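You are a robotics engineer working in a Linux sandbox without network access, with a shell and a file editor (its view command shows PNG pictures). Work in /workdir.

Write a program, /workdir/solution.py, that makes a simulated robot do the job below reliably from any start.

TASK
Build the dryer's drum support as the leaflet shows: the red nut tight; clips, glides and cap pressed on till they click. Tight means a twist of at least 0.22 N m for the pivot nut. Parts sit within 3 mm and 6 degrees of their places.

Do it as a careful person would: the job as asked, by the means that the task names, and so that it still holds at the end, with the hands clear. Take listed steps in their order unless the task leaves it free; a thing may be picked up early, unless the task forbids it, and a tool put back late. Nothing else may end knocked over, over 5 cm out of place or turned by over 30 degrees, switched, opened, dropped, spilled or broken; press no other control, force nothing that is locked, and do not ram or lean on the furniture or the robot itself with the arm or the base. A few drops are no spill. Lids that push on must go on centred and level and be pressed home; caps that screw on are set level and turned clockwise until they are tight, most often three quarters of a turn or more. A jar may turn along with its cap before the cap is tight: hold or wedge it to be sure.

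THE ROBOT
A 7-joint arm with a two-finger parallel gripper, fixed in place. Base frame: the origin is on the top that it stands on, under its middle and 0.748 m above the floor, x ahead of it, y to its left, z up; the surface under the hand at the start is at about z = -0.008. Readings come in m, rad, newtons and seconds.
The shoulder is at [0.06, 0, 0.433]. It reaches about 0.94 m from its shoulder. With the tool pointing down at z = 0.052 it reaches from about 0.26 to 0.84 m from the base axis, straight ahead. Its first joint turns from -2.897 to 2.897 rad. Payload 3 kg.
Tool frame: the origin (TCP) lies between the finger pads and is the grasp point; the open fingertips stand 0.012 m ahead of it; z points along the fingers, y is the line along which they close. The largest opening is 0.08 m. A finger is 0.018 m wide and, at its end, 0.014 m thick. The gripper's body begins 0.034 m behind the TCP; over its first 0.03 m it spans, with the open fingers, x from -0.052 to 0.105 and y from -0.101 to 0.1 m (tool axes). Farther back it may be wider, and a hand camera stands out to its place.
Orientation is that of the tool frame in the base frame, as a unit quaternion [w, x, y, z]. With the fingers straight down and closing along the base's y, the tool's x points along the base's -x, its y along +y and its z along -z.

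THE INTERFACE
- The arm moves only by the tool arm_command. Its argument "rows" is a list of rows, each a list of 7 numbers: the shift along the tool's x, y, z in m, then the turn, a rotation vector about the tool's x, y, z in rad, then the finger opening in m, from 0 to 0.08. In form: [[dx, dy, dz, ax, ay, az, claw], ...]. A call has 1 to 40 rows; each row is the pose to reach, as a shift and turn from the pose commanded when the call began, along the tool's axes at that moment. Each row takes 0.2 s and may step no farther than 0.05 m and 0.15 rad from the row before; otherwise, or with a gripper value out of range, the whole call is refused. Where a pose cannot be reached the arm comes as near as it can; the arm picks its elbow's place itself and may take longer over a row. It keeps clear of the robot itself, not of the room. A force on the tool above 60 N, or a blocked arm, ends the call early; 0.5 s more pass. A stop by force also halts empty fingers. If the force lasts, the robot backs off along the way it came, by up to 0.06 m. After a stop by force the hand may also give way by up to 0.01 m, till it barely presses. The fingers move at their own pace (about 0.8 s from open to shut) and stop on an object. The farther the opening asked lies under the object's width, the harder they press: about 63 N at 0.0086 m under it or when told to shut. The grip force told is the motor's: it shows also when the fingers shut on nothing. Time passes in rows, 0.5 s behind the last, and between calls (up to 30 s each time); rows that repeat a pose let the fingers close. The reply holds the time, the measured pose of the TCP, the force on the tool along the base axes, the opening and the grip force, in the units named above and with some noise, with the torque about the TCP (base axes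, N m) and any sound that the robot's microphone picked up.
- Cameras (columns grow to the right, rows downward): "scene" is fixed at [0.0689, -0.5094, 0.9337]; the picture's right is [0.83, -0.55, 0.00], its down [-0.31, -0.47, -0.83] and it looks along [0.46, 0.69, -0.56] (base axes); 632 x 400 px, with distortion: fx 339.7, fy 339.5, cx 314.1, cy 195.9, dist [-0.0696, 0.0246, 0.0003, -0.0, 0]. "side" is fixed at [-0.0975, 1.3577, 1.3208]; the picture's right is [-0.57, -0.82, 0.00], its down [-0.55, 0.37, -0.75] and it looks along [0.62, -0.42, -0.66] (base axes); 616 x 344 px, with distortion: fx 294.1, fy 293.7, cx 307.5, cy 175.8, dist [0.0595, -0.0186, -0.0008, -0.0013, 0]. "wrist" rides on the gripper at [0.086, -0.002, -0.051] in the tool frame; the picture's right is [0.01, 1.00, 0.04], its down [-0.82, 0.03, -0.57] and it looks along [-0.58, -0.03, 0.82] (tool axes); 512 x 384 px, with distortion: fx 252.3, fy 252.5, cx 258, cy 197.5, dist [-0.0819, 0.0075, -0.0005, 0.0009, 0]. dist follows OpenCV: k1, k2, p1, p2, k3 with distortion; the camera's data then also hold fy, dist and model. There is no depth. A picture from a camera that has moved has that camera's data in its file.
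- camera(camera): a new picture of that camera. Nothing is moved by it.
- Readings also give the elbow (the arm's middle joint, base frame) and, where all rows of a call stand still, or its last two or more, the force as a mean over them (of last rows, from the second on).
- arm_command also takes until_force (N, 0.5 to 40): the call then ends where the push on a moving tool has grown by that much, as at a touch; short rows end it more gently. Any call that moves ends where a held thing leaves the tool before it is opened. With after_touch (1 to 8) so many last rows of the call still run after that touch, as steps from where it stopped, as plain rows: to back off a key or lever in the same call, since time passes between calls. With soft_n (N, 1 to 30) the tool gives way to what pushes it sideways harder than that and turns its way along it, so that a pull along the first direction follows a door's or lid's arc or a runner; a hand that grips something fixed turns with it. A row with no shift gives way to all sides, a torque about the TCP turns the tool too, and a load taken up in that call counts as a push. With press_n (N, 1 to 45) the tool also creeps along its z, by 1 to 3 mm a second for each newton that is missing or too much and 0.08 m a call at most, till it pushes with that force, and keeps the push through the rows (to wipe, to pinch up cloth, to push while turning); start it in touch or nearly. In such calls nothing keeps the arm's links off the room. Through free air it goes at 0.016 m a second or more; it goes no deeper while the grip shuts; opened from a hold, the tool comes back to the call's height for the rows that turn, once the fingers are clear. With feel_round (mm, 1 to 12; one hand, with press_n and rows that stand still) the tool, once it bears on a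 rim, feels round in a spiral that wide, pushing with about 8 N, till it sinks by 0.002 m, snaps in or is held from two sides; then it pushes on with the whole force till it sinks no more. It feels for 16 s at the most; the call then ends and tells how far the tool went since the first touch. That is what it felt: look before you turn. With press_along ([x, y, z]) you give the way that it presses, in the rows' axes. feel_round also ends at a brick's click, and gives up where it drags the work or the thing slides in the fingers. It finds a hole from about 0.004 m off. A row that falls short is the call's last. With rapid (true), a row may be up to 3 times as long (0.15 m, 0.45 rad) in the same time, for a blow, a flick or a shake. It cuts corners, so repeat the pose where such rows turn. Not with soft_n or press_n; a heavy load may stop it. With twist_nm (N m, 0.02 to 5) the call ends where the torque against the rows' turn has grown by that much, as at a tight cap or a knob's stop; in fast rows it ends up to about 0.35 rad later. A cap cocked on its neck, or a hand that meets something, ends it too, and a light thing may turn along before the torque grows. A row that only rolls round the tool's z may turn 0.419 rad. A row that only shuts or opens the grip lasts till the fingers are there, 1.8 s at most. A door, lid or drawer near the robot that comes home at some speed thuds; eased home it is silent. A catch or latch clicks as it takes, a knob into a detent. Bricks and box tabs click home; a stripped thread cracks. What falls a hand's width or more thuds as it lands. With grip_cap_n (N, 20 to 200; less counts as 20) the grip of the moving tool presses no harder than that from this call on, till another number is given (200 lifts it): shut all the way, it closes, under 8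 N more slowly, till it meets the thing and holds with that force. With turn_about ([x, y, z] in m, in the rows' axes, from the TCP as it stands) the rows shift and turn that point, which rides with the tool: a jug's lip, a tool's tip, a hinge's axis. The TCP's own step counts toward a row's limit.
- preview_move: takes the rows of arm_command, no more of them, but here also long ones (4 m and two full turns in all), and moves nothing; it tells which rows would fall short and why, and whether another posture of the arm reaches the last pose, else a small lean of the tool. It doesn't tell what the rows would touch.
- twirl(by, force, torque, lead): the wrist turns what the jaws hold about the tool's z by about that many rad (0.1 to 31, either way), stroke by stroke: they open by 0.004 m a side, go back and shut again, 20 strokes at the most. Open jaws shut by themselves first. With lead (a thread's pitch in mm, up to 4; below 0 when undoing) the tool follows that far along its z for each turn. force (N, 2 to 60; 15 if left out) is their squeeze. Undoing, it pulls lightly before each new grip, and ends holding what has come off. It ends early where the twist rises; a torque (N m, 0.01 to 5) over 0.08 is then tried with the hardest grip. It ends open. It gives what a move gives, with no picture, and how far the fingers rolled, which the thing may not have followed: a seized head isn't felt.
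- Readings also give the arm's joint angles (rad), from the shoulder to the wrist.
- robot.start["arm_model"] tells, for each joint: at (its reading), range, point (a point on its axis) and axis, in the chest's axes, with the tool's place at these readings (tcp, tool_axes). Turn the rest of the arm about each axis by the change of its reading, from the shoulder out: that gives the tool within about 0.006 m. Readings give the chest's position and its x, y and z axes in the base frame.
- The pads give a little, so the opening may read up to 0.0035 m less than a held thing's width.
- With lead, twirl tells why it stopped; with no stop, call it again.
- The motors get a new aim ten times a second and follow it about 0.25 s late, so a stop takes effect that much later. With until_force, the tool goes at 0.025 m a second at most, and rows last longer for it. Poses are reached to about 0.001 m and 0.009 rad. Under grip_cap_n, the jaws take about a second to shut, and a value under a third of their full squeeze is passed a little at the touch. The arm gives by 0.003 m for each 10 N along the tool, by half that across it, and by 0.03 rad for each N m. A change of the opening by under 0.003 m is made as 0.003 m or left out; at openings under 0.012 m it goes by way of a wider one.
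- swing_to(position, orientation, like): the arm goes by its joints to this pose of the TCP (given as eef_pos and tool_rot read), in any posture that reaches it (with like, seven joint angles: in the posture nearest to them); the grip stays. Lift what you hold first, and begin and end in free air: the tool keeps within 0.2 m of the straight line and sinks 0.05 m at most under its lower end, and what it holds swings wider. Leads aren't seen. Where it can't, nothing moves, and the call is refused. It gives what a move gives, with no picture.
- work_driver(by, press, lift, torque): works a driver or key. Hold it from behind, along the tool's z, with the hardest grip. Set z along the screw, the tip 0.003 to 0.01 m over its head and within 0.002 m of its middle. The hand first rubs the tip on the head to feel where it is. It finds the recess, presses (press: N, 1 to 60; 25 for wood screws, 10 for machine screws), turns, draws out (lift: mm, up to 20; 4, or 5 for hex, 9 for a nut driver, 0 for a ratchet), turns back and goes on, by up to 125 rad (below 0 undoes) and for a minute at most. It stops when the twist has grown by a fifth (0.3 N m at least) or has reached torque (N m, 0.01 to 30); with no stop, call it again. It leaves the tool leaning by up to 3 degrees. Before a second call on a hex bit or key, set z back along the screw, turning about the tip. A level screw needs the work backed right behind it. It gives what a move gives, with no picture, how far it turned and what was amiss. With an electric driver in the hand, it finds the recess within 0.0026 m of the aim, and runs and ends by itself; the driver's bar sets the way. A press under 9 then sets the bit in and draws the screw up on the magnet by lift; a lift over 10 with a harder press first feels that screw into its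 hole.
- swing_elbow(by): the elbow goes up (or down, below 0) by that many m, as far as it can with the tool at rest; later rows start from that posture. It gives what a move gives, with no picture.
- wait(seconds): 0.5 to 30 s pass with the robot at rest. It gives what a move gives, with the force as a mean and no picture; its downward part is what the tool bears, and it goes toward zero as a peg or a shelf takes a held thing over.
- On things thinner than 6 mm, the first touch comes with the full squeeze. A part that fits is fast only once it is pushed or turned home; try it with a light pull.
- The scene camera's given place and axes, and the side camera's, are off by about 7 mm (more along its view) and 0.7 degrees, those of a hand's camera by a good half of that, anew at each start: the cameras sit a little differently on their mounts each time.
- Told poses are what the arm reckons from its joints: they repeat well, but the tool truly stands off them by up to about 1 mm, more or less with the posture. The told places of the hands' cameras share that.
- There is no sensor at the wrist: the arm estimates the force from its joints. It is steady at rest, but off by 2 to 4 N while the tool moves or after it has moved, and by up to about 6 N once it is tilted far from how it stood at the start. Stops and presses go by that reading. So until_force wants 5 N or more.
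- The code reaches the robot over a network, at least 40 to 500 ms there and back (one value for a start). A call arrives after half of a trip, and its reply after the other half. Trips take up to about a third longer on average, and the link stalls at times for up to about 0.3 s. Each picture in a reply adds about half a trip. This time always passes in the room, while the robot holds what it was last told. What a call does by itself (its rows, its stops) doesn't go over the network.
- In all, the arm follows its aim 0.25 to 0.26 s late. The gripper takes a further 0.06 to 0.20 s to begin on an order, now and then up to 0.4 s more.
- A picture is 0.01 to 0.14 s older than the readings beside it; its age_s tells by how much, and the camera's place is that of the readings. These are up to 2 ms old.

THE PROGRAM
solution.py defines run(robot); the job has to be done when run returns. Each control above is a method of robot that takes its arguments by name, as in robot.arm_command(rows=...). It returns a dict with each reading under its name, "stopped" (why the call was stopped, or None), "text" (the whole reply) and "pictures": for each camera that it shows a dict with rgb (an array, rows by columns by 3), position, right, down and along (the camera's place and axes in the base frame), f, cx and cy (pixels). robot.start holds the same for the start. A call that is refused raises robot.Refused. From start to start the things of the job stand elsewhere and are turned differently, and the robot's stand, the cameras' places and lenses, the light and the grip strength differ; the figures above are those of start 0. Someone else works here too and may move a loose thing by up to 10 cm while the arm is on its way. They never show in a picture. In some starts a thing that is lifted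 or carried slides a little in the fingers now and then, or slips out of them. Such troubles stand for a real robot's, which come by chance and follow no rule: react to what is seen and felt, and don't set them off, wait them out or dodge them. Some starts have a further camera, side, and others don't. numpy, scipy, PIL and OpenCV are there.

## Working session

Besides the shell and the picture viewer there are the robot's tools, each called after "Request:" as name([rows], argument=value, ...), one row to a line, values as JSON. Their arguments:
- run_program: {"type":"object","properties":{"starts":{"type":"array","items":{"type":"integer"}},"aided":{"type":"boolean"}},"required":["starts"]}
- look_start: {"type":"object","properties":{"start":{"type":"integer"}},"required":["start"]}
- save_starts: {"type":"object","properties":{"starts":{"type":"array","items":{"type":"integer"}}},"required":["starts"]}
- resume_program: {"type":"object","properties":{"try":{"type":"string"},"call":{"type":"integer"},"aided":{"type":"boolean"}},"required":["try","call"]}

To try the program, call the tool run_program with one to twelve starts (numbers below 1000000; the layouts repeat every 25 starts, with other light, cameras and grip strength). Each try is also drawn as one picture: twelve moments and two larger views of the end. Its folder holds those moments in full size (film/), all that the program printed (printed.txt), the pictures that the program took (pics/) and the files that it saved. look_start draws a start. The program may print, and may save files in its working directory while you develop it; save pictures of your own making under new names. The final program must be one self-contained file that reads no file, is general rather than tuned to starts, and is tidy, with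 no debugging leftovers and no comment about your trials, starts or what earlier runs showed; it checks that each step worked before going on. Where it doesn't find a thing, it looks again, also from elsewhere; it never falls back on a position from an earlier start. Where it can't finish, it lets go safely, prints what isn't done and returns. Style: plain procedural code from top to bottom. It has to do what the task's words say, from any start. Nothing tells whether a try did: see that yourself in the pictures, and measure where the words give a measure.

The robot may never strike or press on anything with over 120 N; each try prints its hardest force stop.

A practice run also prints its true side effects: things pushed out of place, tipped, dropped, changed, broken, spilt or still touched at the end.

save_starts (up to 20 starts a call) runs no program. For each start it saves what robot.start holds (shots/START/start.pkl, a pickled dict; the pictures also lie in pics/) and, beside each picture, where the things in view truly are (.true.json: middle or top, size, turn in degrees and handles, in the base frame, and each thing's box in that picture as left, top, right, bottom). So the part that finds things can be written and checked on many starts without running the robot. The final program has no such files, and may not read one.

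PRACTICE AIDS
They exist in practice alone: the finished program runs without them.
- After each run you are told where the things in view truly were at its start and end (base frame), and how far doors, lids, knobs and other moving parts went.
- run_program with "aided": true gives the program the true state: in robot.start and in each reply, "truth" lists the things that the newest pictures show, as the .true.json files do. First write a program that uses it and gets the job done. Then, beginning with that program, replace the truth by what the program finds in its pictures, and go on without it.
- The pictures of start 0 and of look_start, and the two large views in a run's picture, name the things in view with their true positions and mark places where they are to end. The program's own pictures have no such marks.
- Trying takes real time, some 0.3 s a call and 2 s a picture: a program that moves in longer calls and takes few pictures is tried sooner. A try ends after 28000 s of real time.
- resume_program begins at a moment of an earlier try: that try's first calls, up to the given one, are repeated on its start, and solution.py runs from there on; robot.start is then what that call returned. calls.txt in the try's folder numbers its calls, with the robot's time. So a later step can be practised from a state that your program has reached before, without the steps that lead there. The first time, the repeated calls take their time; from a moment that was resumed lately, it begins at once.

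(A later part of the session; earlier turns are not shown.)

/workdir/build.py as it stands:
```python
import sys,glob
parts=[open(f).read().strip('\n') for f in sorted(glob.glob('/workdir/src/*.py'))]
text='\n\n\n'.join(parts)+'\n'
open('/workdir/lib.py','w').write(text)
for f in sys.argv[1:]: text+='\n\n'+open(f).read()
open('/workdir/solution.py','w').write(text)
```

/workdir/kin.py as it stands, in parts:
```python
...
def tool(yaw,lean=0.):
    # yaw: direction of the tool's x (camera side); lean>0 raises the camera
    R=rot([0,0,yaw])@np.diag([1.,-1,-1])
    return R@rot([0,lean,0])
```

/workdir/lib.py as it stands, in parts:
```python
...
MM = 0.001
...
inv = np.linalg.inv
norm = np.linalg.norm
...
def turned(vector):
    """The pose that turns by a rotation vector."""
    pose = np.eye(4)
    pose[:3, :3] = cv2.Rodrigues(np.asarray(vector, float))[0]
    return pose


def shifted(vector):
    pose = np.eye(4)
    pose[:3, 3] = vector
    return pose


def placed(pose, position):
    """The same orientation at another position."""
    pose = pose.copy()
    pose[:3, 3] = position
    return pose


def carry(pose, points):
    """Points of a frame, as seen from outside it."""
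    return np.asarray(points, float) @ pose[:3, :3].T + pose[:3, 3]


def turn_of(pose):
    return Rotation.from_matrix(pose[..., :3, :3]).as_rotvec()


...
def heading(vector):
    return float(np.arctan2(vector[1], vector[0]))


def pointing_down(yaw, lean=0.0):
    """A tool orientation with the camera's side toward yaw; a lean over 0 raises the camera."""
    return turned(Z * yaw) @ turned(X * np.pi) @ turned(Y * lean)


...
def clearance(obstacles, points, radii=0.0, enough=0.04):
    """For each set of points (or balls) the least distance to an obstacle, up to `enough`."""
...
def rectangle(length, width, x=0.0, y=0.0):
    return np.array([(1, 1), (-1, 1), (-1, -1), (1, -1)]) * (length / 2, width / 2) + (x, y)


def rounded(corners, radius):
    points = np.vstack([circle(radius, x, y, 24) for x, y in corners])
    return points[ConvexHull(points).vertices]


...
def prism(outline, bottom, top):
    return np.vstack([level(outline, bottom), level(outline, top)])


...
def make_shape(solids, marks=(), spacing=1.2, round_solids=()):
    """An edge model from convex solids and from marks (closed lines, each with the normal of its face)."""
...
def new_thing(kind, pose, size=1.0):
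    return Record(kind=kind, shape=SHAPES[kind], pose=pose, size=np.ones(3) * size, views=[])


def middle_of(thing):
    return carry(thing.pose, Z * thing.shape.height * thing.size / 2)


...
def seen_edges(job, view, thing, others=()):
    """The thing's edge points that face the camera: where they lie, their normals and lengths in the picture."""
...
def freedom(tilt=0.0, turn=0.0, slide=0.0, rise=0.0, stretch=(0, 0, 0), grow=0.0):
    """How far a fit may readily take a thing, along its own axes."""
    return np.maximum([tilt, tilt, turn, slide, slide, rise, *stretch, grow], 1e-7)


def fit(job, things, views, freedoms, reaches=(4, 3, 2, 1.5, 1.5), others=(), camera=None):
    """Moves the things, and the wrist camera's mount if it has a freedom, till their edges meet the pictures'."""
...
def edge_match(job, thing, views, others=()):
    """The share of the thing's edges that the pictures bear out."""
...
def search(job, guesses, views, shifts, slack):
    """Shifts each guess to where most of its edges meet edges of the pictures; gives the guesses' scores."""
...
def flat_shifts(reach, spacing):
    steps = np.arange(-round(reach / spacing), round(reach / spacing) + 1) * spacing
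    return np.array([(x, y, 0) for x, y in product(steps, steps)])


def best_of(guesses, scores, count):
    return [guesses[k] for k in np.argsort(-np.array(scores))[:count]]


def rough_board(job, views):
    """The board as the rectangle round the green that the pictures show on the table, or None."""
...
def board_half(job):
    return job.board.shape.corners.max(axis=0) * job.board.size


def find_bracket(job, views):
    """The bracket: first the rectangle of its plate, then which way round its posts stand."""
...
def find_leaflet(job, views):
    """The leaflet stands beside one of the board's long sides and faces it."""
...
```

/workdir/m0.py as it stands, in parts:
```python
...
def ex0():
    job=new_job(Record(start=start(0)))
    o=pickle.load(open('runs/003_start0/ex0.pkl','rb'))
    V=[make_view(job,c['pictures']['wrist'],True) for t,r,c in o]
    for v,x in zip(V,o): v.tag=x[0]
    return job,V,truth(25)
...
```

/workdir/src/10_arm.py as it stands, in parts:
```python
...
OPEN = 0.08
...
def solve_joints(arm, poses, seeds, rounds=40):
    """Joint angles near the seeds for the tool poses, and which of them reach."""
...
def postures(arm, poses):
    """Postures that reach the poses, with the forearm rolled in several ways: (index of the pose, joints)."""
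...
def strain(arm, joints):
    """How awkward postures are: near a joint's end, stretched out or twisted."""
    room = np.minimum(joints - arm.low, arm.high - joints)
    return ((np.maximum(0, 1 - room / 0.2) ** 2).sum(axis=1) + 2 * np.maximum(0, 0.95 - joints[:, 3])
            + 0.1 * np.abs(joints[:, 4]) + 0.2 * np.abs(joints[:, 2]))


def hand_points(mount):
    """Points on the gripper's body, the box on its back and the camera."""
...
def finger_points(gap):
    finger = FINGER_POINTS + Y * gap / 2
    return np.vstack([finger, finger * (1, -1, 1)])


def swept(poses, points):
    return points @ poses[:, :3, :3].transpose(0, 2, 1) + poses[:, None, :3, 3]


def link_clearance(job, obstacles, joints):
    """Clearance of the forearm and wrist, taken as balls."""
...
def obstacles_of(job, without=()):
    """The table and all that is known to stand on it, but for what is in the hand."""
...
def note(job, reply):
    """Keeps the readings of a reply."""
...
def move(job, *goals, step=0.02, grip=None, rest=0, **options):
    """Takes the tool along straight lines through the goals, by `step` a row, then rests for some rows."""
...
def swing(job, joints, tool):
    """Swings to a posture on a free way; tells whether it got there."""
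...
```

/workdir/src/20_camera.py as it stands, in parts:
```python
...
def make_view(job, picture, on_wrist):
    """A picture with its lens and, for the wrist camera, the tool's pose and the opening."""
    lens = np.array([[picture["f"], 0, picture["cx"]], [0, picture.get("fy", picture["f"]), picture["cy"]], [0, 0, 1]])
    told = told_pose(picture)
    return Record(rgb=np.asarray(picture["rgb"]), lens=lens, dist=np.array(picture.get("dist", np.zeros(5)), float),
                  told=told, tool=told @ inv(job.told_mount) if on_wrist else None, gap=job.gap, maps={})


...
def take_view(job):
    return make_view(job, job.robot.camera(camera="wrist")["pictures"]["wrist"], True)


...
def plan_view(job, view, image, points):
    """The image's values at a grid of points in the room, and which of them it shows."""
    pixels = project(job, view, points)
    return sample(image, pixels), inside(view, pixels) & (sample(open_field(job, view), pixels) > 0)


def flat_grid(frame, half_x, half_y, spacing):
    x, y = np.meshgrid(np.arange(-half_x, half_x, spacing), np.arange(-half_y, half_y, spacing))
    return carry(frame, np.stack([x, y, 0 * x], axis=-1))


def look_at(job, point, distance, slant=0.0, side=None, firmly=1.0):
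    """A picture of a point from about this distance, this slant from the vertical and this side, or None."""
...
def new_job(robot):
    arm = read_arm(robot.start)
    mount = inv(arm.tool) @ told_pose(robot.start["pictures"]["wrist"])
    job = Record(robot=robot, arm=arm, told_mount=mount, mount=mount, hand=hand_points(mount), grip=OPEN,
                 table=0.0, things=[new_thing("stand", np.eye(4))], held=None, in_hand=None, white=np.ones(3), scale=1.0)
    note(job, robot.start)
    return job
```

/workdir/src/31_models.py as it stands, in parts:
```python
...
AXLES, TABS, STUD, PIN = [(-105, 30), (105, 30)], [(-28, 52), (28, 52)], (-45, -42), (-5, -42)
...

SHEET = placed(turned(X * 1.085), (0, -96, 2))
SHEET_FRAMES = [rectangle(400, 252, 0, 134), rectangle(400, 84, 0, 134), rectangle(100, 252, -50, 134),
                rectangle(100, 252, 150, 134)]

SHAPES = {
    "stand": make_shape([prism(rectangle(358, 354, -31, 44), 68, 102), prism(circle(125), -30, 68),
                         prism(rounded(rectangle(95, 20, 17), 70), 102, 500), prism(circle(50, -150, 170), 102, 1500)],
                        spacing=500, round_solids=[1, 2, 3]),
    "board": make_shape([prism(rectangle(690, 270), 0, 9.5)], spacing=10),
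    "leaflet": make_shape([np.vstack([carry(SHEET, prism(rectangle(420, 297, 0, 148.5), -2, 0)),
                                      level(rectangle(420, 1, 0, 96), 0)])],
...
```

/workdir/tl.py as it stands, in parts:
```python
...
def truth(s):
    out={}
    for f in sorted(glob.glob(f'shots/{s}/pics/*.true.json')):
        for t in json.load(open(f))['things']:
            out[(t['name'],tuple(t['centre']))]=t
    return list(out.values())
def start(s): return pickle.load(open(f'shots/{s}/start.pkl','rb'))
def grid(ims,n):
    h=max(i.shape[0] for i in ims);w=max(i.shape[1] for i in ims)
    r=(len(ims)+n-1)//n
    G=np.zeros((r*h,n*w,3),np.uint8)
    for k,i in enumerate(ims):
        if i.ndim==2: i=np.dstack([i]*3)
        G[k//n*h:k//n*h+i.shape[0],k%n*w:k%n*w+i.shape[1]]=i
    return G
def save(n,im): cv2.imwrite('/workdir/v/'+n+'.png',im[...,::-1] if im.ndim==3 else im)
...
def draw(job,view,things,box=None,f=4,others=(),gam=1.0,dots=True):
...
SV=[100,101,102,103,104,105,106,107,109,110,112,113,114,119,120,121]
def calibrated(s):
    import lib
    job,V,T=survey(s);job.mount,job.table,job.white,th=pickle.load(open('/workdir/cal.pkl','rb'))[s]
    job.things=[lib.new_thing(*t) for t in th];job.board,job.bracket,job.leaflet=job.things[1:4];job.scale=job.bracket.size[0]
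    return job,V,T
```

View /workdir/v/a.png

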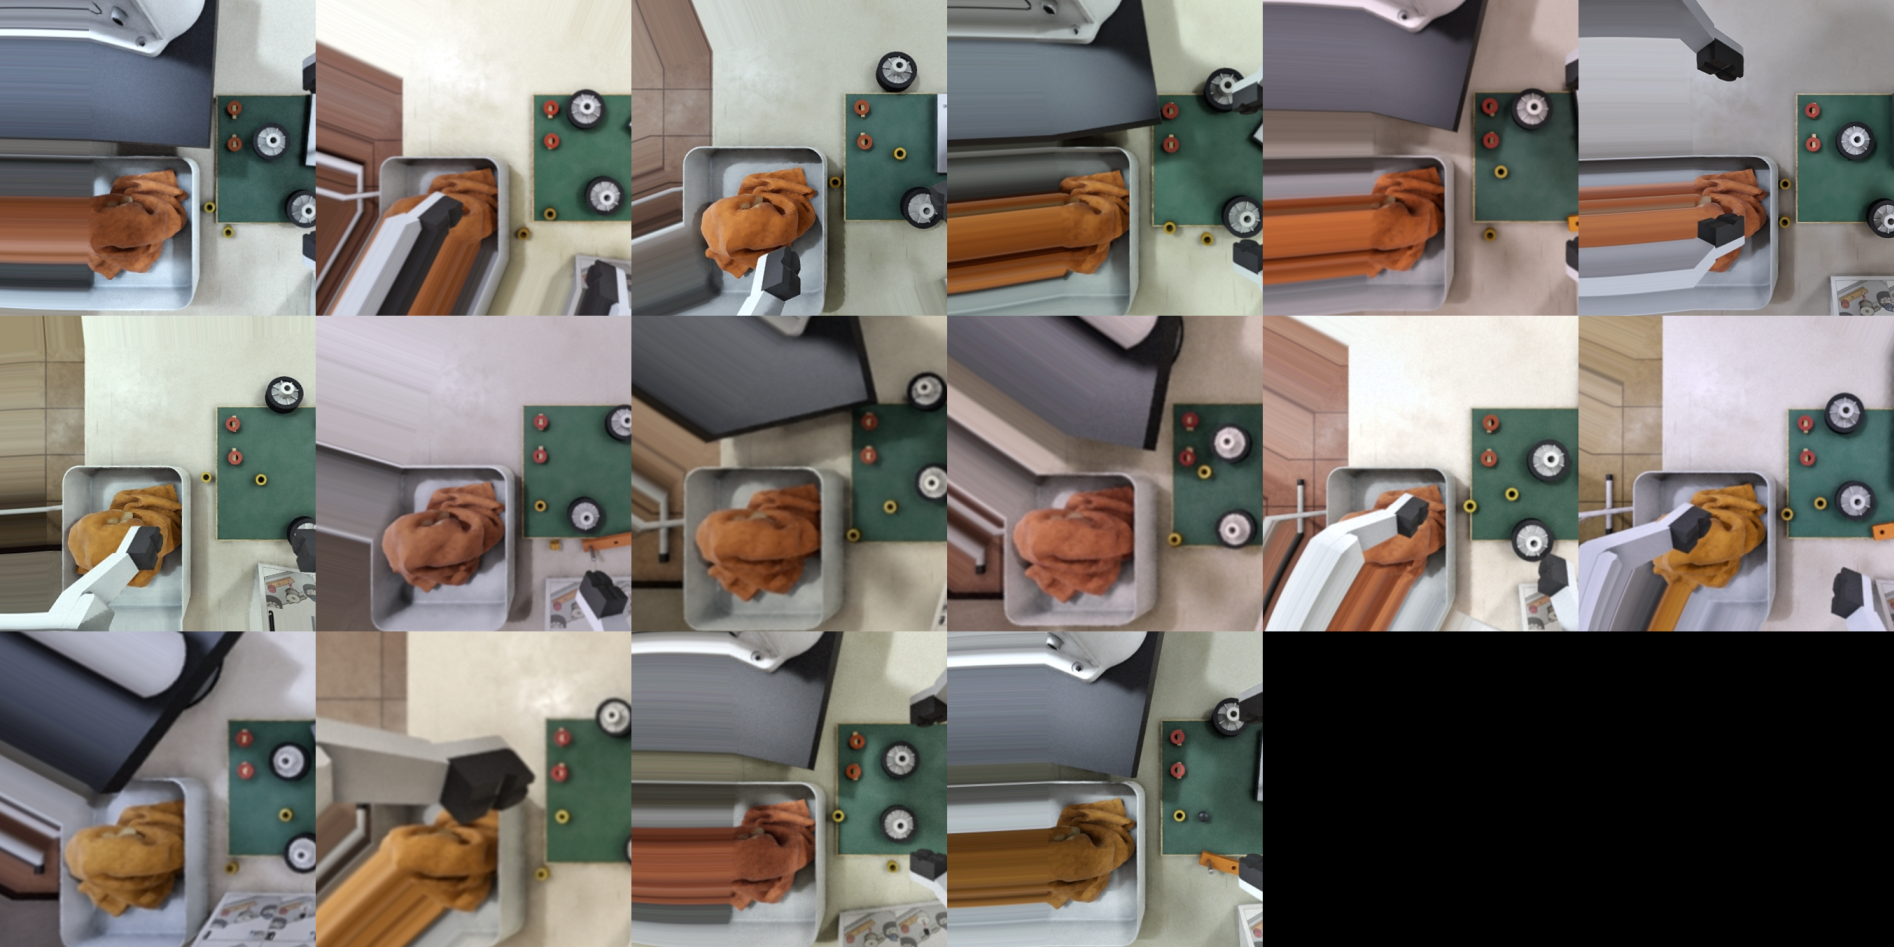

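```bash
cd /workdir && cat > l1.py <<'E'
from m0 import *
from scipy.optimize import minimize
D=[]
for s in SV:
    job,V,T=calibrated(s)
    L=[t for t in T+truth(s-100) if 'leaflet' in t['name']]
    if not L: continue
    L=L[0];P=shifted((*L['centre'][:2],L['foot_top_z'][0]))@turned(Z*np.radians(L['yaw']))
    G=flat_grid(P@placed(turned(X*1.085),(0,-.096,.002))@shifted(Y*.1485),.2,.14,.01)
    D+=[(job,v,P) for v in V if plan_view(job,v,v.rgb,G)[1].mean()>.8]
print(len(D),L)
def rect(d,y,a,sp=.003,m=0):
    job,v,P=d
    G=flat_grid(P@placed(turned(X*a),(0,y,.002))@shifted(Y*.1485),.2+m,.14+m,sp)
    return plan_view(job,v,v.rgb,G)[0]
def f(p):
    A=np.array([rect(d,p[0]/10,p[1]).mean(2).ravel() for d in D]);return -np.corrcoef(A).mean()
o=minimize(f,[-.96,1.085],method='Nelder-Mead');print(o.x,o.fun)
a=np.median([rect(d,o.x[0]/10,o.x[1],.0005,.03) for d in D],axis=0).astype(np.uint8)[::-1]
job,V,T=ex0()
save('a',grid([a,cv2.resize(V[2].rgb,None,fx=1.8,fy=1.8,interpolation=cv2.INTER_CUBIC)],2))
E
python3 l1.py
```

```text
19 []
[-0.98011229  1.04923182] -0.6950098338965229
```

View /workdir/v/a.png

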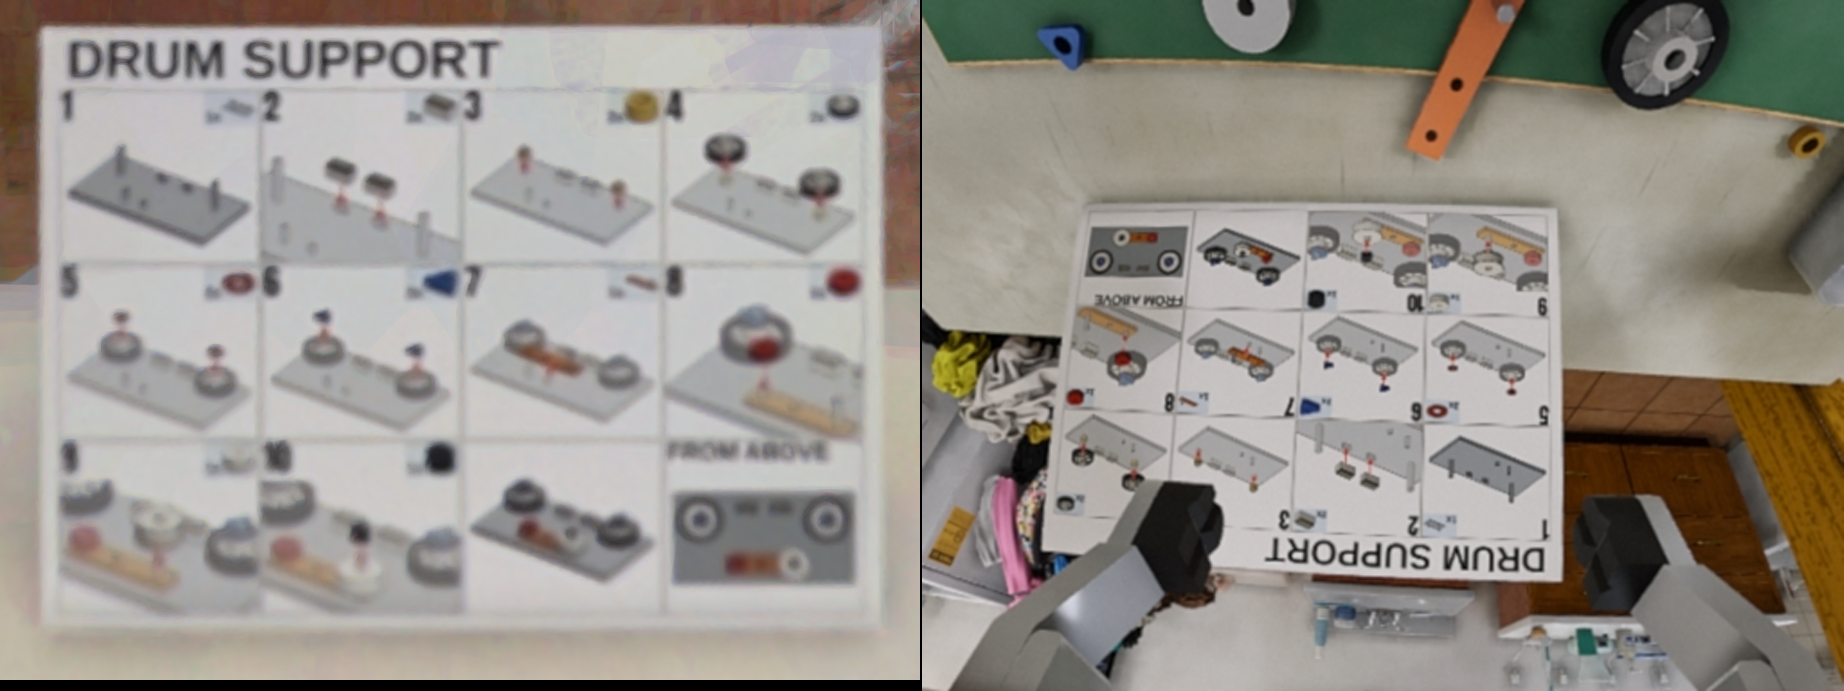

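```bash
cd /workdir && python3 - <<'E'
import re
p='src/31_models.py';s=open(p).read()
s=s.replace('''SHEET = placed(turned(X * 1.085), (0, -96, 2))
SHEET_FRAMES = [rectangle(400, 252, 0, 134), rectangle(400, 84, 0, 134), rectangle(100, 252, -50, 134),
                rectangle(100, 252, 150, 134)]''','''SHEET = placed(turned(X * 1.049), (0, -95.5, 6.3))
SHEET_FRAMES = [rectangle(403, 261, 0, 137.5), rectangle(403, 87, 0, 137.5), rectangle(101, 261, -50.5, 137.5),
                rectangle(101, 261, 151, 137.5)]''').replace("prism(rectangle(420, 297, 0, 148.5), -2, 0)","prism(rectangle(421, 300, 0, 150), -3, 0)")
open(p,'w').write(s)
E
cat > src/60_plan.py <<'E'
# ---------------------------------------------------------------- planning grips

SYMMETRY = {"glide": 2, "clip": 3, "idler arm": 1}
ROUND = 24

# Where a part can be held, in mm: the point between the pads, the camera's side, the width, and a cost.
HOLDS = {
    "glide": [((0, 0, 9), 0, 16, 0), ((0, 0, 9), np.pi / 2, 32, 0.4)],
    "spacer": [((0, 0, 8), 0, 22, 0)],
    "roller": [((0, 0, 26), 0, 26, 0), ((0, 0, 10), 0, 74, 3)],
    "washer": [((0, 0, 4.5), 0, 28, 0)],
    "clip": [((3.3, 0, 7.5), side, 26.9, 0) for side in (np.pi / 2, -np.pi / 2)],
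    "idler arm": [((x, 0, 7.5), side, 28, cost + (side == 0)) for x, cost in ((-5, 0), (12, 0.5), (-25, 1))
                  for side in (np.pi, 0)],
    "nut": [((0, 0, 11), 0, 30, 0)],
    "pulley": [((0, 0, 13), 0, 52, 0)],
    "cap": [((0, 0, 8), 0, 20, 0)],
}
PAD = 0.006


def symmetries(kind):
    count = SYMMETRY.get(kind, ROUND)
    return np.array([turned(Z * 2 * np.pi * k / count) for k in range(count)])


def grips_of(part, leans):
    """Ways to hold the part, the best first: the tool's pose in the part's frame and the width."""
    grips = [Record(pose=shifted(np.array(point) * MM * part.size) @ pointing_down(side, lean) @ shifted(-Z * (PAD + back)),
                    width=width * MM * part.size[0], lean=lean, cost=cost + 3 * abs(lean) + 300 * back)
             for (point, side, width, cost), lean, back in product(HOLDS[part.kind], leans, (0, 0.002, 0.004))]
    return sorted([grip for grip in grips if grip.width < OPEN - 2 * MM], key=lambda grip: grip.cost)


def best_access(job, tools, starts, gaps, obstacles):
    """The best of these tool poses that the hand can go to in a straight line from its start, or None."""
    middles = tools.copy()
    middles[:, :3, 3] = (tools[:, :3, 3] + starts[:, :3, 3]) / 2
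    rooms = [clearance(obstacles, swept(tools, finger_points(gap))) for gap in gaps]
    narrower = np.argmax(np.array(rooms) > 0.5 * MM, axis=0)
    room = np.min([clearance(obstacles, swept(poses, job.hand), enough=0.015) for poses in (tools, middles, starts)], axis=0)
    free = np.flatnonzero((np.max(rooms, axis=0) > 0.5 * MM) & (room > 3 * MM))
    if not len(free):
        return None
    index, joints = postures(job.arm, tools[free])
    index = free[index]
    if not len(index):
        return None
    before, reached = solve_joints(job.arm, starts[index], joints)
    room = np.minimum(room[index], link_clearance(job, obstacles, joints))
    costs = (np.maximum(strain(job.arm, joints), strain(job.arm, before)) + 0.3 * narrower[index]
             + 1.5 * (1 - room / 0.015) ** 2 + 0.05 * np.abs(before - job.joints).max(axis=1))
    costs[~reached | (room < 3 * MM)] = np.inf
    best = np.argmin(costs)
    if costs[best] < np.inf:
        return Record(tool=tools[index[best]], start=starts[index[best]], joints=before[best], cost=costs[best],
                      gap=gaps[narrower[index[best]]])
    return None
E
cat > dev/log.py <<'E'
import pickle, time, re as _re
class Logged:
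    def __init__(self, robot):
        self.r = robot; self.start = robot.start; self.Refused = robot.Refused; self.log = []; self.n = 0
        self.truth = robot.start.get('truth'); self.loud = True
    def __getattr__(self, name):
        def call(**k):
            self.n += 1
            try: r = getattr(self.r, name)(**k)
            except self.Refused as e:
                self.log.append((name, k, str(e))); print('#', self.n, name, 'REFUSED', e); raise
            if 'truth' in r: self.truth = r['truth']
            c = dict(r); c['pictures'] = {n: {a: b for a, b in p.items() if a != 'rgb'} for n, p in (r.get('pictures') or {}).items()}
            self.log.append((name, k, c))
            if name != 'camera' and self.loud:
                t = ' | '.join(l for l in r['text'].split('\n') if l and not _re.match('time_s|eef_pos|tool_rot|wrist_|finger_gap|grip_force|joint|elbow|chest', l))
                o = {a: b for a, b in k.items() if a not in ('rows', 'like', 'position', 'orientation')}
                print('#', self.n, name[:5], o or '', *([r['eef_pos'], r['wrist_force'], r['finger_gap'], r['grip_force']] if 'eef_pos' in r else []), t[:400])
            return r
        return call
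    def save(self):
        s = dict(self.start); s['pictures'] = {n: {a: b for a, b in p.items() if a != 'rgb'} for n, p in s['pictures'].items()}
        pickle.dump((s, self.log), open('log.pkl', 'wb'))
E
cat > dev/phys0.py <<'E'
KIND={'idler arm':'idler arm','idler pulley':'pulley','drum roller':'roller','fiber washer':'washer','brass spacer':'spacer','pivot nut':'nut','axle cap':'cap','triangle clip':'clip','drum glide':'glide'}
def run(robot):
    robot=Logged(robot);keep=[]
    try: run2(robot,keep)
    finally:
        robot.save()
        pickle.dump(keep,open('keep.pkl','wb'))
def run2(robot,keep):
    job=new_job(robot);job.white=None;T={};robot.loud=False
    V=[make_view(job,p,k=='wrist') for k,p in robot.start['pictures'].items()]
    move(job,shifted(Z*(0.42-job.tool[2,3]))@job.tool,step=.04)
    B=rough_board(job,V).pose;V=[]
    def L(*a):
        V.append(look_at(job,*a))
        for t in robot.truth: T[t['name'],tuple(np.round(t['centre'],2))]=t
    L(B[:3,3],.6,0,heading(B[:3,3])+np.pi,.3)
    job.board=b=rough_board(job,V);B=b.pose;job.things.append(b)
    for s in (1,-1): L(carry(B,(0,.25*s,.08)),.5,.7,heading(-s*B[:3,1]))
    lf=find_leaflet(job,V);job.things.append(lf)
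    for x in (.3,.1,-.1,-.3): L(carry(B,(x,0,0)),.34,0,np.pi,.1)
    FB=freedom(0,.03,.01,.01,(.03,.03,0));FC=freedom(.007,.007,.004,.004)
    fit(job,[b],V,[FB],(10,8,6,4),job.things,FC);job.table=b.pose[2,3]
    br=find_bracket(job,[V[0]]+V[3:7]);job.things.append(br)
    for a in (-1.5,0,1.5): L(middle_of(br),.29,.45,heading(br.pose[:3,3])+np.pi+a)
    fit(job,[b,br],V,[FB,freedom(.03,.03,.005,.005,grow=.02)],(6,4,3,2,2,1.5),job.things,FC);job.table=b.pose[2,3]
    s=job.scale=br.size[0];job.hand=hand_points(job.mount)
    if carry(inv(b.pose),lf.pose[:3,3])[1]<0: b.pose=b.pose@turned(Z*np.pi)
    job.things.append(new_thing('basket',b.pose@shifted((-.5,.14,0)),np.array([1,1,1.3])))
    look_at(job,carry(lf.pose,carry(SHEET,(130,45,0))*MM),.17,.7,heading(-lf.pose[:3,1]))
    parts=[]
    for t in T.values():
        k=KIND.get(t['name'])
        if k:
            P=shifted(t['centre'])@turned(Z*np.radians(t['yaw']))@shifted(-Z*SHAPES[k].height*s/2)
            if k=='clip': P=P@shifted(-Y*.0033)@turned(Z*np.pi/2)
            parts.append(new_thing(k,P,s))
    job.things+=parts;print(len(parts),s,job.table);robot.loud=True
    def K(tag,v,th): keep.append((tag,robot.n,v.tool,v.gap,job.mount,[(t.kind,t.pose,t.size) for t in th]))
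    def D(a,b_): d=inv(a)@b_;return (d[:3,3]*1e3).round(2),np.degrees(turn_of(d)).round(1)
    for kind,at,top in [('glide',(*TABS[0],13),20.7),('spacer',(*AXLES[0],13),70),('roller',(*AXLES[0],25),70),('washer',(*AXLES[0],55),70),('clip',(*AXLES[0],58),70),
        ('idler arm',(2.5,-42,13),38),('nut',(*STUD,21),38),('pulley',(50,-42,21),53),('cap',(50,-42,43),53)]:
        p=min([t for t in parts if t.kind==kind],key=lambda t:abs(norm(t.pose[:2,3]-(.06,0))-.5));print('=====',kind,time.process_time())
        seat=shifted(np.array(at)*MM*s);best=None;up=(top-at[2])*MM*s+.006
        drop=.012 if kind=='spacer' else 0
        for g in grips_of(p,(0,.25,-.25,.5,-.45,.7)):
            if best and g.cost>best[0]: break
            gaps=[min(OPEN,g.width+m) for m in (.016,.008)]
            tools=p.pose@symmetries(kind)@g.pose
            a=best_access(job,tools,tools@shifted(-Z*.05),gaps,obstacles_of(job,[p]))
            if not a: continue
            tools=br.pose@seat@shifted(Z*(drop+.005*(drop>0)))@symmetries(kind)@g.pose
            c=best_access(job,tools,shifted(Z*(up-drop+.02))@tools,gaps,obstacles_of(job,[p]))
            if c and (not best or g.cost+a.cost+c.cost<best[0]): best=(g.cost+a.cost+c.cost,g,a,c)
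        _,g,a,c=best;print('lean',g.lean,g.cost,a.cost,c.cost)
        move(job,grip=a.gap,rest=1)
        assert swing(job,a.joints,a.start)
        G=inv(p.pose)@a.tool;P0=p.pose
        v=take_view(job);fit(job,[p],[v],[freedom(0,.05,.003,.0005)],(6,4,3,2,1.5),job.things);K('pre',v,[p]);print('pre',*D(P0,p.pose),edge_match(job,p,[v]))
        job.tool=v.tool
        move(job,p.pose@G@shifted(-Z*.03),p.pose@G,step=.01,until_force=10)
        print('miss',*D(p.pose@G,job.tool))
        move(job,grip=0,rest=2);print('width',g.width)
        job.held=p;job.in_hand=H0=inv(job.tool)@p.pose
        move(job,shifted(Z*.04)@job.tool,step=.015)
        FH=freedom(.05,.03,.002,.002)
        v=take_view(job);p.pose=v.tool@job.in_hand;fit(job,[p],[v],[FH],(8,6,4,3,2,1.5));K('hand',v,[p]);job.in_hand=inv(v.tool)@p.pose
        print('hand',*D(np.eye(4),job.in_hand@inv(H0)),edge_match(job,p,[v]))
        assert swing(job,c.joints,c.start)
        sym=min(symmetries(kind),key=lambda S:norm(turn_of(inv(br.pose@seat@S)@job.tool@job.in_hand)))
        move(job,br.pose@seat@sym@shifted(Z*up)@inv(job.in_hand),step=.01)
        v=take_view(job);p.pose=v.tool@job.in_hand;B0=br.pose
        fit(job,[p,br],[v],[FH,freedom(.003,.01,.002,.001)],(6,4,3,2,1.5),job.things);K('hover',v,[p,br]);job.in_hand=inv(v.tool)@p.pose
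        print('hand',*D(np.eye(4),job.in_hand@inv(H0)),edge_match(job,p,[v]),'br',*D(B0@seat,br.pose@seat),edge_match(job,br,[v],job.things))
        job.tool=v.tool
        goal=lambda h: br.pose@seat@sym@shifted(Z*h)@inv(job.in_hand)
        off=lambda: D(br.pose@seat@sym,job.tool@job.in_hand)
        move(job,goal(up-.003));print('above',*off())
        move(job,goal(drop+.005 if drop else -.002),step=.003,until_force=6);print('touch',*off())
        along=(job.tool[:3,:3].T@-br.pose[:3,2]).round(3).tolist()
        if kind in('glide','clip','cap'):
            move(job,rest=10,press_n=30,feel_round=3,press_along=along);print('feel',*off())
            move(job,rest=10,press_n=45,press_along=along);print('press',*off())
            move(job,rest=6,press_n=3,press_along=along);print('ease',*off())
        elif kind=='nut':
            for k in range(3):
                note(job,robot.twirl(by=20,force=20,torque=.35,lead=1.25));print('twirl',*off())
                if job.gap>g.width+.002 and 'twist' in robot.log[-1][2]['text']: break
            job.grip=job.gap
        elif off()[0][2]>drop*1e3+7:
            move(job,rest=10,press_n=8,feel_round=3,press_along=along);print('feel',*off())
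        v=take_view(job);p.pose=br.pose@seat@sym;K('down',v,[p,br])
        move(job,grip=c.gap,rest=2);job.held=None
        move(job,job.tool@shifted(-Z*.05))
        v=take_view(job);fit(job,[p],[v],[FH],(6,4,3,2,1.5),job.things);K('after',v,[p,br]);print('after',*D(br.pose@seat@sym,p.pose),edge_match(job,p,[v],job.things))
        parts=[t for t in parts if t is not p]
E
python3 build.py dev/log.py dev/phys0.py
```

```text
(no output)
```

Request:
run_program(starts=[0], aided=true)

```text
start 0: the program crashed; ended at 95 s after 43 calls; force stops 0; side effects: none; picture: runs/007_start0/film.png
truly, at the start (base frame, m): drum support bracket middle [0.474, 0.164, 0.035], turned 2.0 degrees; idler arm middle [0.455, 0.336, 0.021], turned -112.0 degrees; idler pulley middle [0.585, 0.293, 0.012], turned -125.0 degrees; drum roller middle [0.33, 0.315, 0.016], turned -158.0 degrees; fiber washer middle [0.187, 0.198, 0.01], turned 169.0 degrees; brass spacer middle [0.185, 0.375, -0.002], turned -35.0 degrees; drum roller middle [0.257, 0.19, 0.016], turned -113.0 degrees; fiber washer middle [0.183, 0.128, 0.01], turned -171.0 degrees; pivot nut middle [0.712, 0.182, 0.01], turned 32.0 degrees; axle cap middle [0.687, 0.032, 0.0], turned -13.0 degrees; triangle clip middle [0.722, 0.309, 0.006], turned -121.0 degrees; drum glide middle [0.653, 0.077, 0.01], turned -179.0 degrees; triangle clip middle [0.852, 0.156, -0.004], turned -101.0 degrees; drum glide middle [0.739, 0.017, 0.001], turned 140.0 degrees; green work board middle [0.485, 0.209, 0.0], turned -4.0 degrees
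truly, at the end (base frame, m): drum support bracket middle [0.475, 0.164, 0.035], turned 2.0 degrees; idler arm middle [0.455, 0.336, 0.021], turned -112.0 degrees; idler pulley middle [0.585, 0.293, 0.012], turned -125.0 degrees; brass spacer middle [0.145, 0.327, -0.002], turned -37.0 degrees; drum roller middle [0.33, 0.316, 0.016], turned -158.0 degrees; fiber washer middle [0.187, 0.199, 0.01], turned 169.0 degrees; brass spacer middle [0.185, 0.375, -0.002], turned -35.0 degrees; drum roller middle [0.257, 0.19, 0.016], turned -113.0 degrees; fiber washer middle [0.183, 0.128, 0.01], turned -171.0 degrees; pivot nut middle [0.712, 0.183, 0.01], turned 32.0 degrees; axle cap middle [0.687, 0.032, 0.0], turned -13.0 degrees; triangle clip middle [0.722, 0.309, 0.006], turned -121.0 degrees; drum glide middle [0.702, 0.13, 0.01], turned -171.0 degrees; triangle clip middle [0.852, 0.156, -0.004], turned -101.0 degrees; drum glide middle [0.739, 0.017, 0.001], turned 140.0 degrees; green work board middle [0.485, 0.209, 0.0], turned -4.0 degrees
.01] [-0.   0.  -0.6] 0.17571176758199422
# 27 arm_c {'until_force': 10} [0.6536, 0.0766, 0.0156] [-0.8, 1.0, -1.2] 0.0314 0.0 
miss [-0.32  0.6   0.6 ] [ 0.  -0.1  0.1]
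# 28 arm_c  [0.6534, 0.0766, 0.0157] [-0.9, 1.1, -1.3] 0.0 48.3 mean force: [-0.84, 1.03, -1.3]
width 0.0155191732419705
# 29 arm_c  [0.6536, 0.0762, 0.0557] [-0.1, 1.7, -0.8] 0.0 48.0 
hand [0.07 1.85 0.25] [-0.2 -0.2  0.4] 0.21857957662540708
# 31 swing  [0.557, 0.1632, 0.1052] [1.4, 0.9, -1.6] 0.0 47.9 
# 32 swing  [0.4447, 0.213, 0.0622] [-0.8, 1.9, -0.9] 0.0 47.8 
# 33 arm_c  [0.4446, 0.2139, 0.0431] [0.9, 0.2, -0.6] 0.0 48.2 
hand [-0.66  0.51 -0.35] [-0.4  0.2  0.2] 0.2625949633161298 br [ 0.2  -0.09  0.62] [-0.1  0.1 -0. ] 0.6033177509494103
# 35 arm_c  [0.4456, 0.2134, 0.0388] [0.5, 0.7, -0.5] 0.0 48.1 
above [0.03 0.45 9.81] [-0.   0.1 -0.1]
# 36 arm_c {'until_force': 6} [0.4459, 0.2134, 0.037] [0.2, 0.4, -1.7] 0.0 47.8 stopped in row 3: the force on the tool changed by as much as was asked; the commanded pose now lies on the row's line, as far along as the tool got
touch [0.36 0.4  8.01] [-0.1 -0.1 -0.1]
# 37 arm_c {'press_n': 30, 'feel_round': 3, 'press_along': [0.004, 0.005, 1.0]} [0.4433, 0.2157, 0.0368] [4.1, -5.6, 8.1] 0.0 47.9 mean force: [-0.59, -0.24, 6.57] | the tool went since the first touch: [-0.0024, 0.0024, 0.0]
feel [-2.1   2.84  7.8 ] [-0.  -0.3 -2.8]
# 38 arm_c {'press_n': 45, 'press_along': [0.004, 0.005, 1.0]} [0.4431, 0.2159, 0.0368] [-7.6, -10.6, 43.6] 0.0 49.1 mean force: [-5.91, -10.48, 41.33]
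press [-2.29  2.99  7.8 ] [-0.2 -0.3 -1.7]
# 39 arm_c {'press_n': 3, 'press_along': [0.004, 0.005, 1.0]} [0.4417, 0.2171, 0.0369] [1.5, -2.4, 3.5] 0.0 48.3 mean force: [1.54, -3.63, 7.66]
ease [-3.7   4.32  7.9 ] [ 0.1 -0.1 -1.3]
# 41 arm_c  [0.4419, 0.217, 0.0368] [0.0, 0.1, -0.4] 0.032 0.0 mean force: [0.08, 0.05, -0.12]
# 42 arm_c  [0.4401, 0.2173, 0.086] [-0.9, 0.4, 0.1] 0.032 0.1 
after [-0.26 -0.2   0.16] [0.2 0.3 0.5] 0.0764202266151801
===== spacer 4.428350655
Traceback (most recent call last):
  File "solution.py", line 875, in run
    try: run2(robot,keep)
         ~~~~^^^^^^^^^^^^
  File "solution.py", line 925, in run2
    _,g,a,c=best;print('lean',g.lean,g.cost,a.cost,c.cost)
    ^^^^^^^
TypeError: cannot unpack non-iterable NoneType object
```

```bash
cd /workdir && head -c 900 runs/007_start0/printed.txt; cat > b1.py <<'E'
from m0 import *
SHAPES['basket']=make_shape([prism(rounded(rectangle(180, 210), 25), 0, 60)],spacing=8)
SHAPES['rim']=make_shape([prism(rounded(rectangle(180, 210), 25), 59, 60)],spacing=8)
ims=[]
for s in SV:
    job,V,T=calibrated(s);b=job.board
    G=[new_thing('rim',b.pose@placed(turned(Z*y),(-.5,.14,0)),k) for y in np.arange(-3,4)*.05 for k in (.94,1,1.06)]
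    G=best_of(G,search(job,G,V[:7],flat_shifts(.07,.005),2),4)
    for g in G: fit(job,[g],V[:7],[freedom(0,.05,.01,0,(.03,.03,.2),.03)],(6,4,3,2,2))
    g=max(G,key=lambda g:edge_match(job,g,V[:7]));R=inv(b.pose)@g.pose
    print(s,R[:2,3].round(3),round(np.degrees(heading(R[:,0]))),(g.size*(230,260,60)).round(),round(edge_match(job,g,V[:7]),2),'scale',round(job.scale,2),'half',board_half(job).round(3))
    g.shape=SHAPES['basket'];g.kind='basket'
    v=max(V[:7],key=lambda v:seen_edges(job,v,g).lengths.sum());ims.append(draw(job,v,[g],f=460))
print([t for t in T if 'shirt' in t['name'] or 'basket' in t['name']])
save('a',grid(ims[:8],4))
E
python3 b1.py
```

```text
14 0.9699483276231562 -0.008133605906706157
===== glide 4.100696685
lean 0 0 0.06950022269423577 0.07165464377835595
# 24 arm_c  [0.6899, 0.3656, 0.1591] [1.0, -0.7, -0.7] 0.0314 0.1 mean force: [0.91, -0.76, -0.69]
# 25 swing  [0.6528, 0.0764, 0.0664] [-2.6, 1.8, -1.3] 0.0314 0.1 
pre [-0.27  1.01  0.01] [-0.   0.  -0.6] 0.17571176758199422
# 27 arm_c {'until_force': 10} [0.6536, 0.0766, 0.0156] [-0.8, 1.0, -1.2] 0.0314 0.0 
miss [-0.32  0.6   0.6 ] [ 0.  -0.1  0.1]
# 28 arm_c  [0.6534, 0.0766, 0.0157] [-0.9, 1.1, -1.3] 0.0 48.3 mean force: [-0.84, 1.03, -1.3]
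width 0.0155191732419705
# 29 arm_c  [0.6536, 0.0762, 0.0557] [-0.1, 1.7, -0.8] 0.0 48.0 
hand [0.07 1.85 0.25] [-0.2 -0.2  0.4] 0.21857957662540708
# 31 swing  [0.557, 0.1632, 0.1052] [1.4, 0.9, -1.6] 0.0 47.9 
# 32 swing  [0.4447, 0.213, 0.0622] [-0.8, 1.9, -0.9] 0.0 47.8 
# 33 arm_c  [0.4446, 0.2139, 0.0431] [0.9, 0.2, -0.6] 0.100 [-0.491  0.132] 0 [239. 263.  57.] 0.91 scale 0.97 half [0.331 0.128 0.009]
101 [-0.507  0.132] 0 [235. 261.  56.] 0.83 scale 1.0 half [0.334 0.127 0.01 ]
102 [-0.488  0.108] 0 [237. 248.  66.] 0.8 scale 1.03 half [0.332 0.127 0.009]
103 [-0.51   0.133] 0 [243. 287.  59.] 0.83 scale 1.07 half [0.353 0.131 0.01 ]
104 [-0.504  0.132] 0 [229. 265.  58.] 0.81 scale 1.06 half [0.342 0.129 0.009]
105 [-0.491  0.132] 0 [235. 267.  55.] 0.9 scale 0.98 half [0.33  0.128 0.009]
106 [-0.511  0.132] 0 [245. 284.  61.] 0.91 scale 0.95 half [0.331 0.134 0.009]
107 [-0.492  0.132] -1 [234. 282.  59.] 0.79 scale 0.92 half [0.353 0.133 0.009]
109 [-0.492  0.131] 0 [236. 276.  61.] 0.86 scale 0.97 half [0.352 0.13  0.009]
110 [-0.492  0.132] 0 [224. 258.  60.] 0.86 scale 0.99 half [0.342 0.133 0.009]
112 [-0.492  0.119] 0 [208. 256.  56.] 0.85 scale 1.08 half [0.35  0.133 0.01 ]
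113 [-0.492  0.132] 0 [231. 266.  60.] 0.9 scale 1.02 half [0.347 0.129 0.01 ]
114 [-0.492  0.15 ] 0 [215. 257.  58.] 0.73 scale 0.98 half [0.339 0.126 0.01 ]
119 [-0.5    0.132] 0 [229. 278.  64.] 0.83 scale 0.96 half [0.338 0.135 0.009]
120 [-0.505  0.132] 0 [244. 280.  64.] 0.8 scale 0.98 half [0.354 0.132 0.01 ]
121 [-0.492  0.132] 0 [232. 283.  57.] 0.9 scale 0.97 half [0.336 0.134 0.01 ]
[{'name': 'orange t-shirt', 'centre': [0.054, 0.376, 0.027], 'corners': [[0.03, 0.501, 0.004], [-0.035, 0.439, -0.003], [0.105, 0.265, -0.001], [0.144, 0.308, -0.001]], 'top_z': 0.107, 'own_corners': [[0.132, 0.366, -0.003], [0.06, 0.372, -0.003], [0.024, 0.482, -0.003], [0.093, 0.291, -0.003]], 'lies_open': 0.2, 'neck': [-0.024, 0.415, 0.001]}]
```

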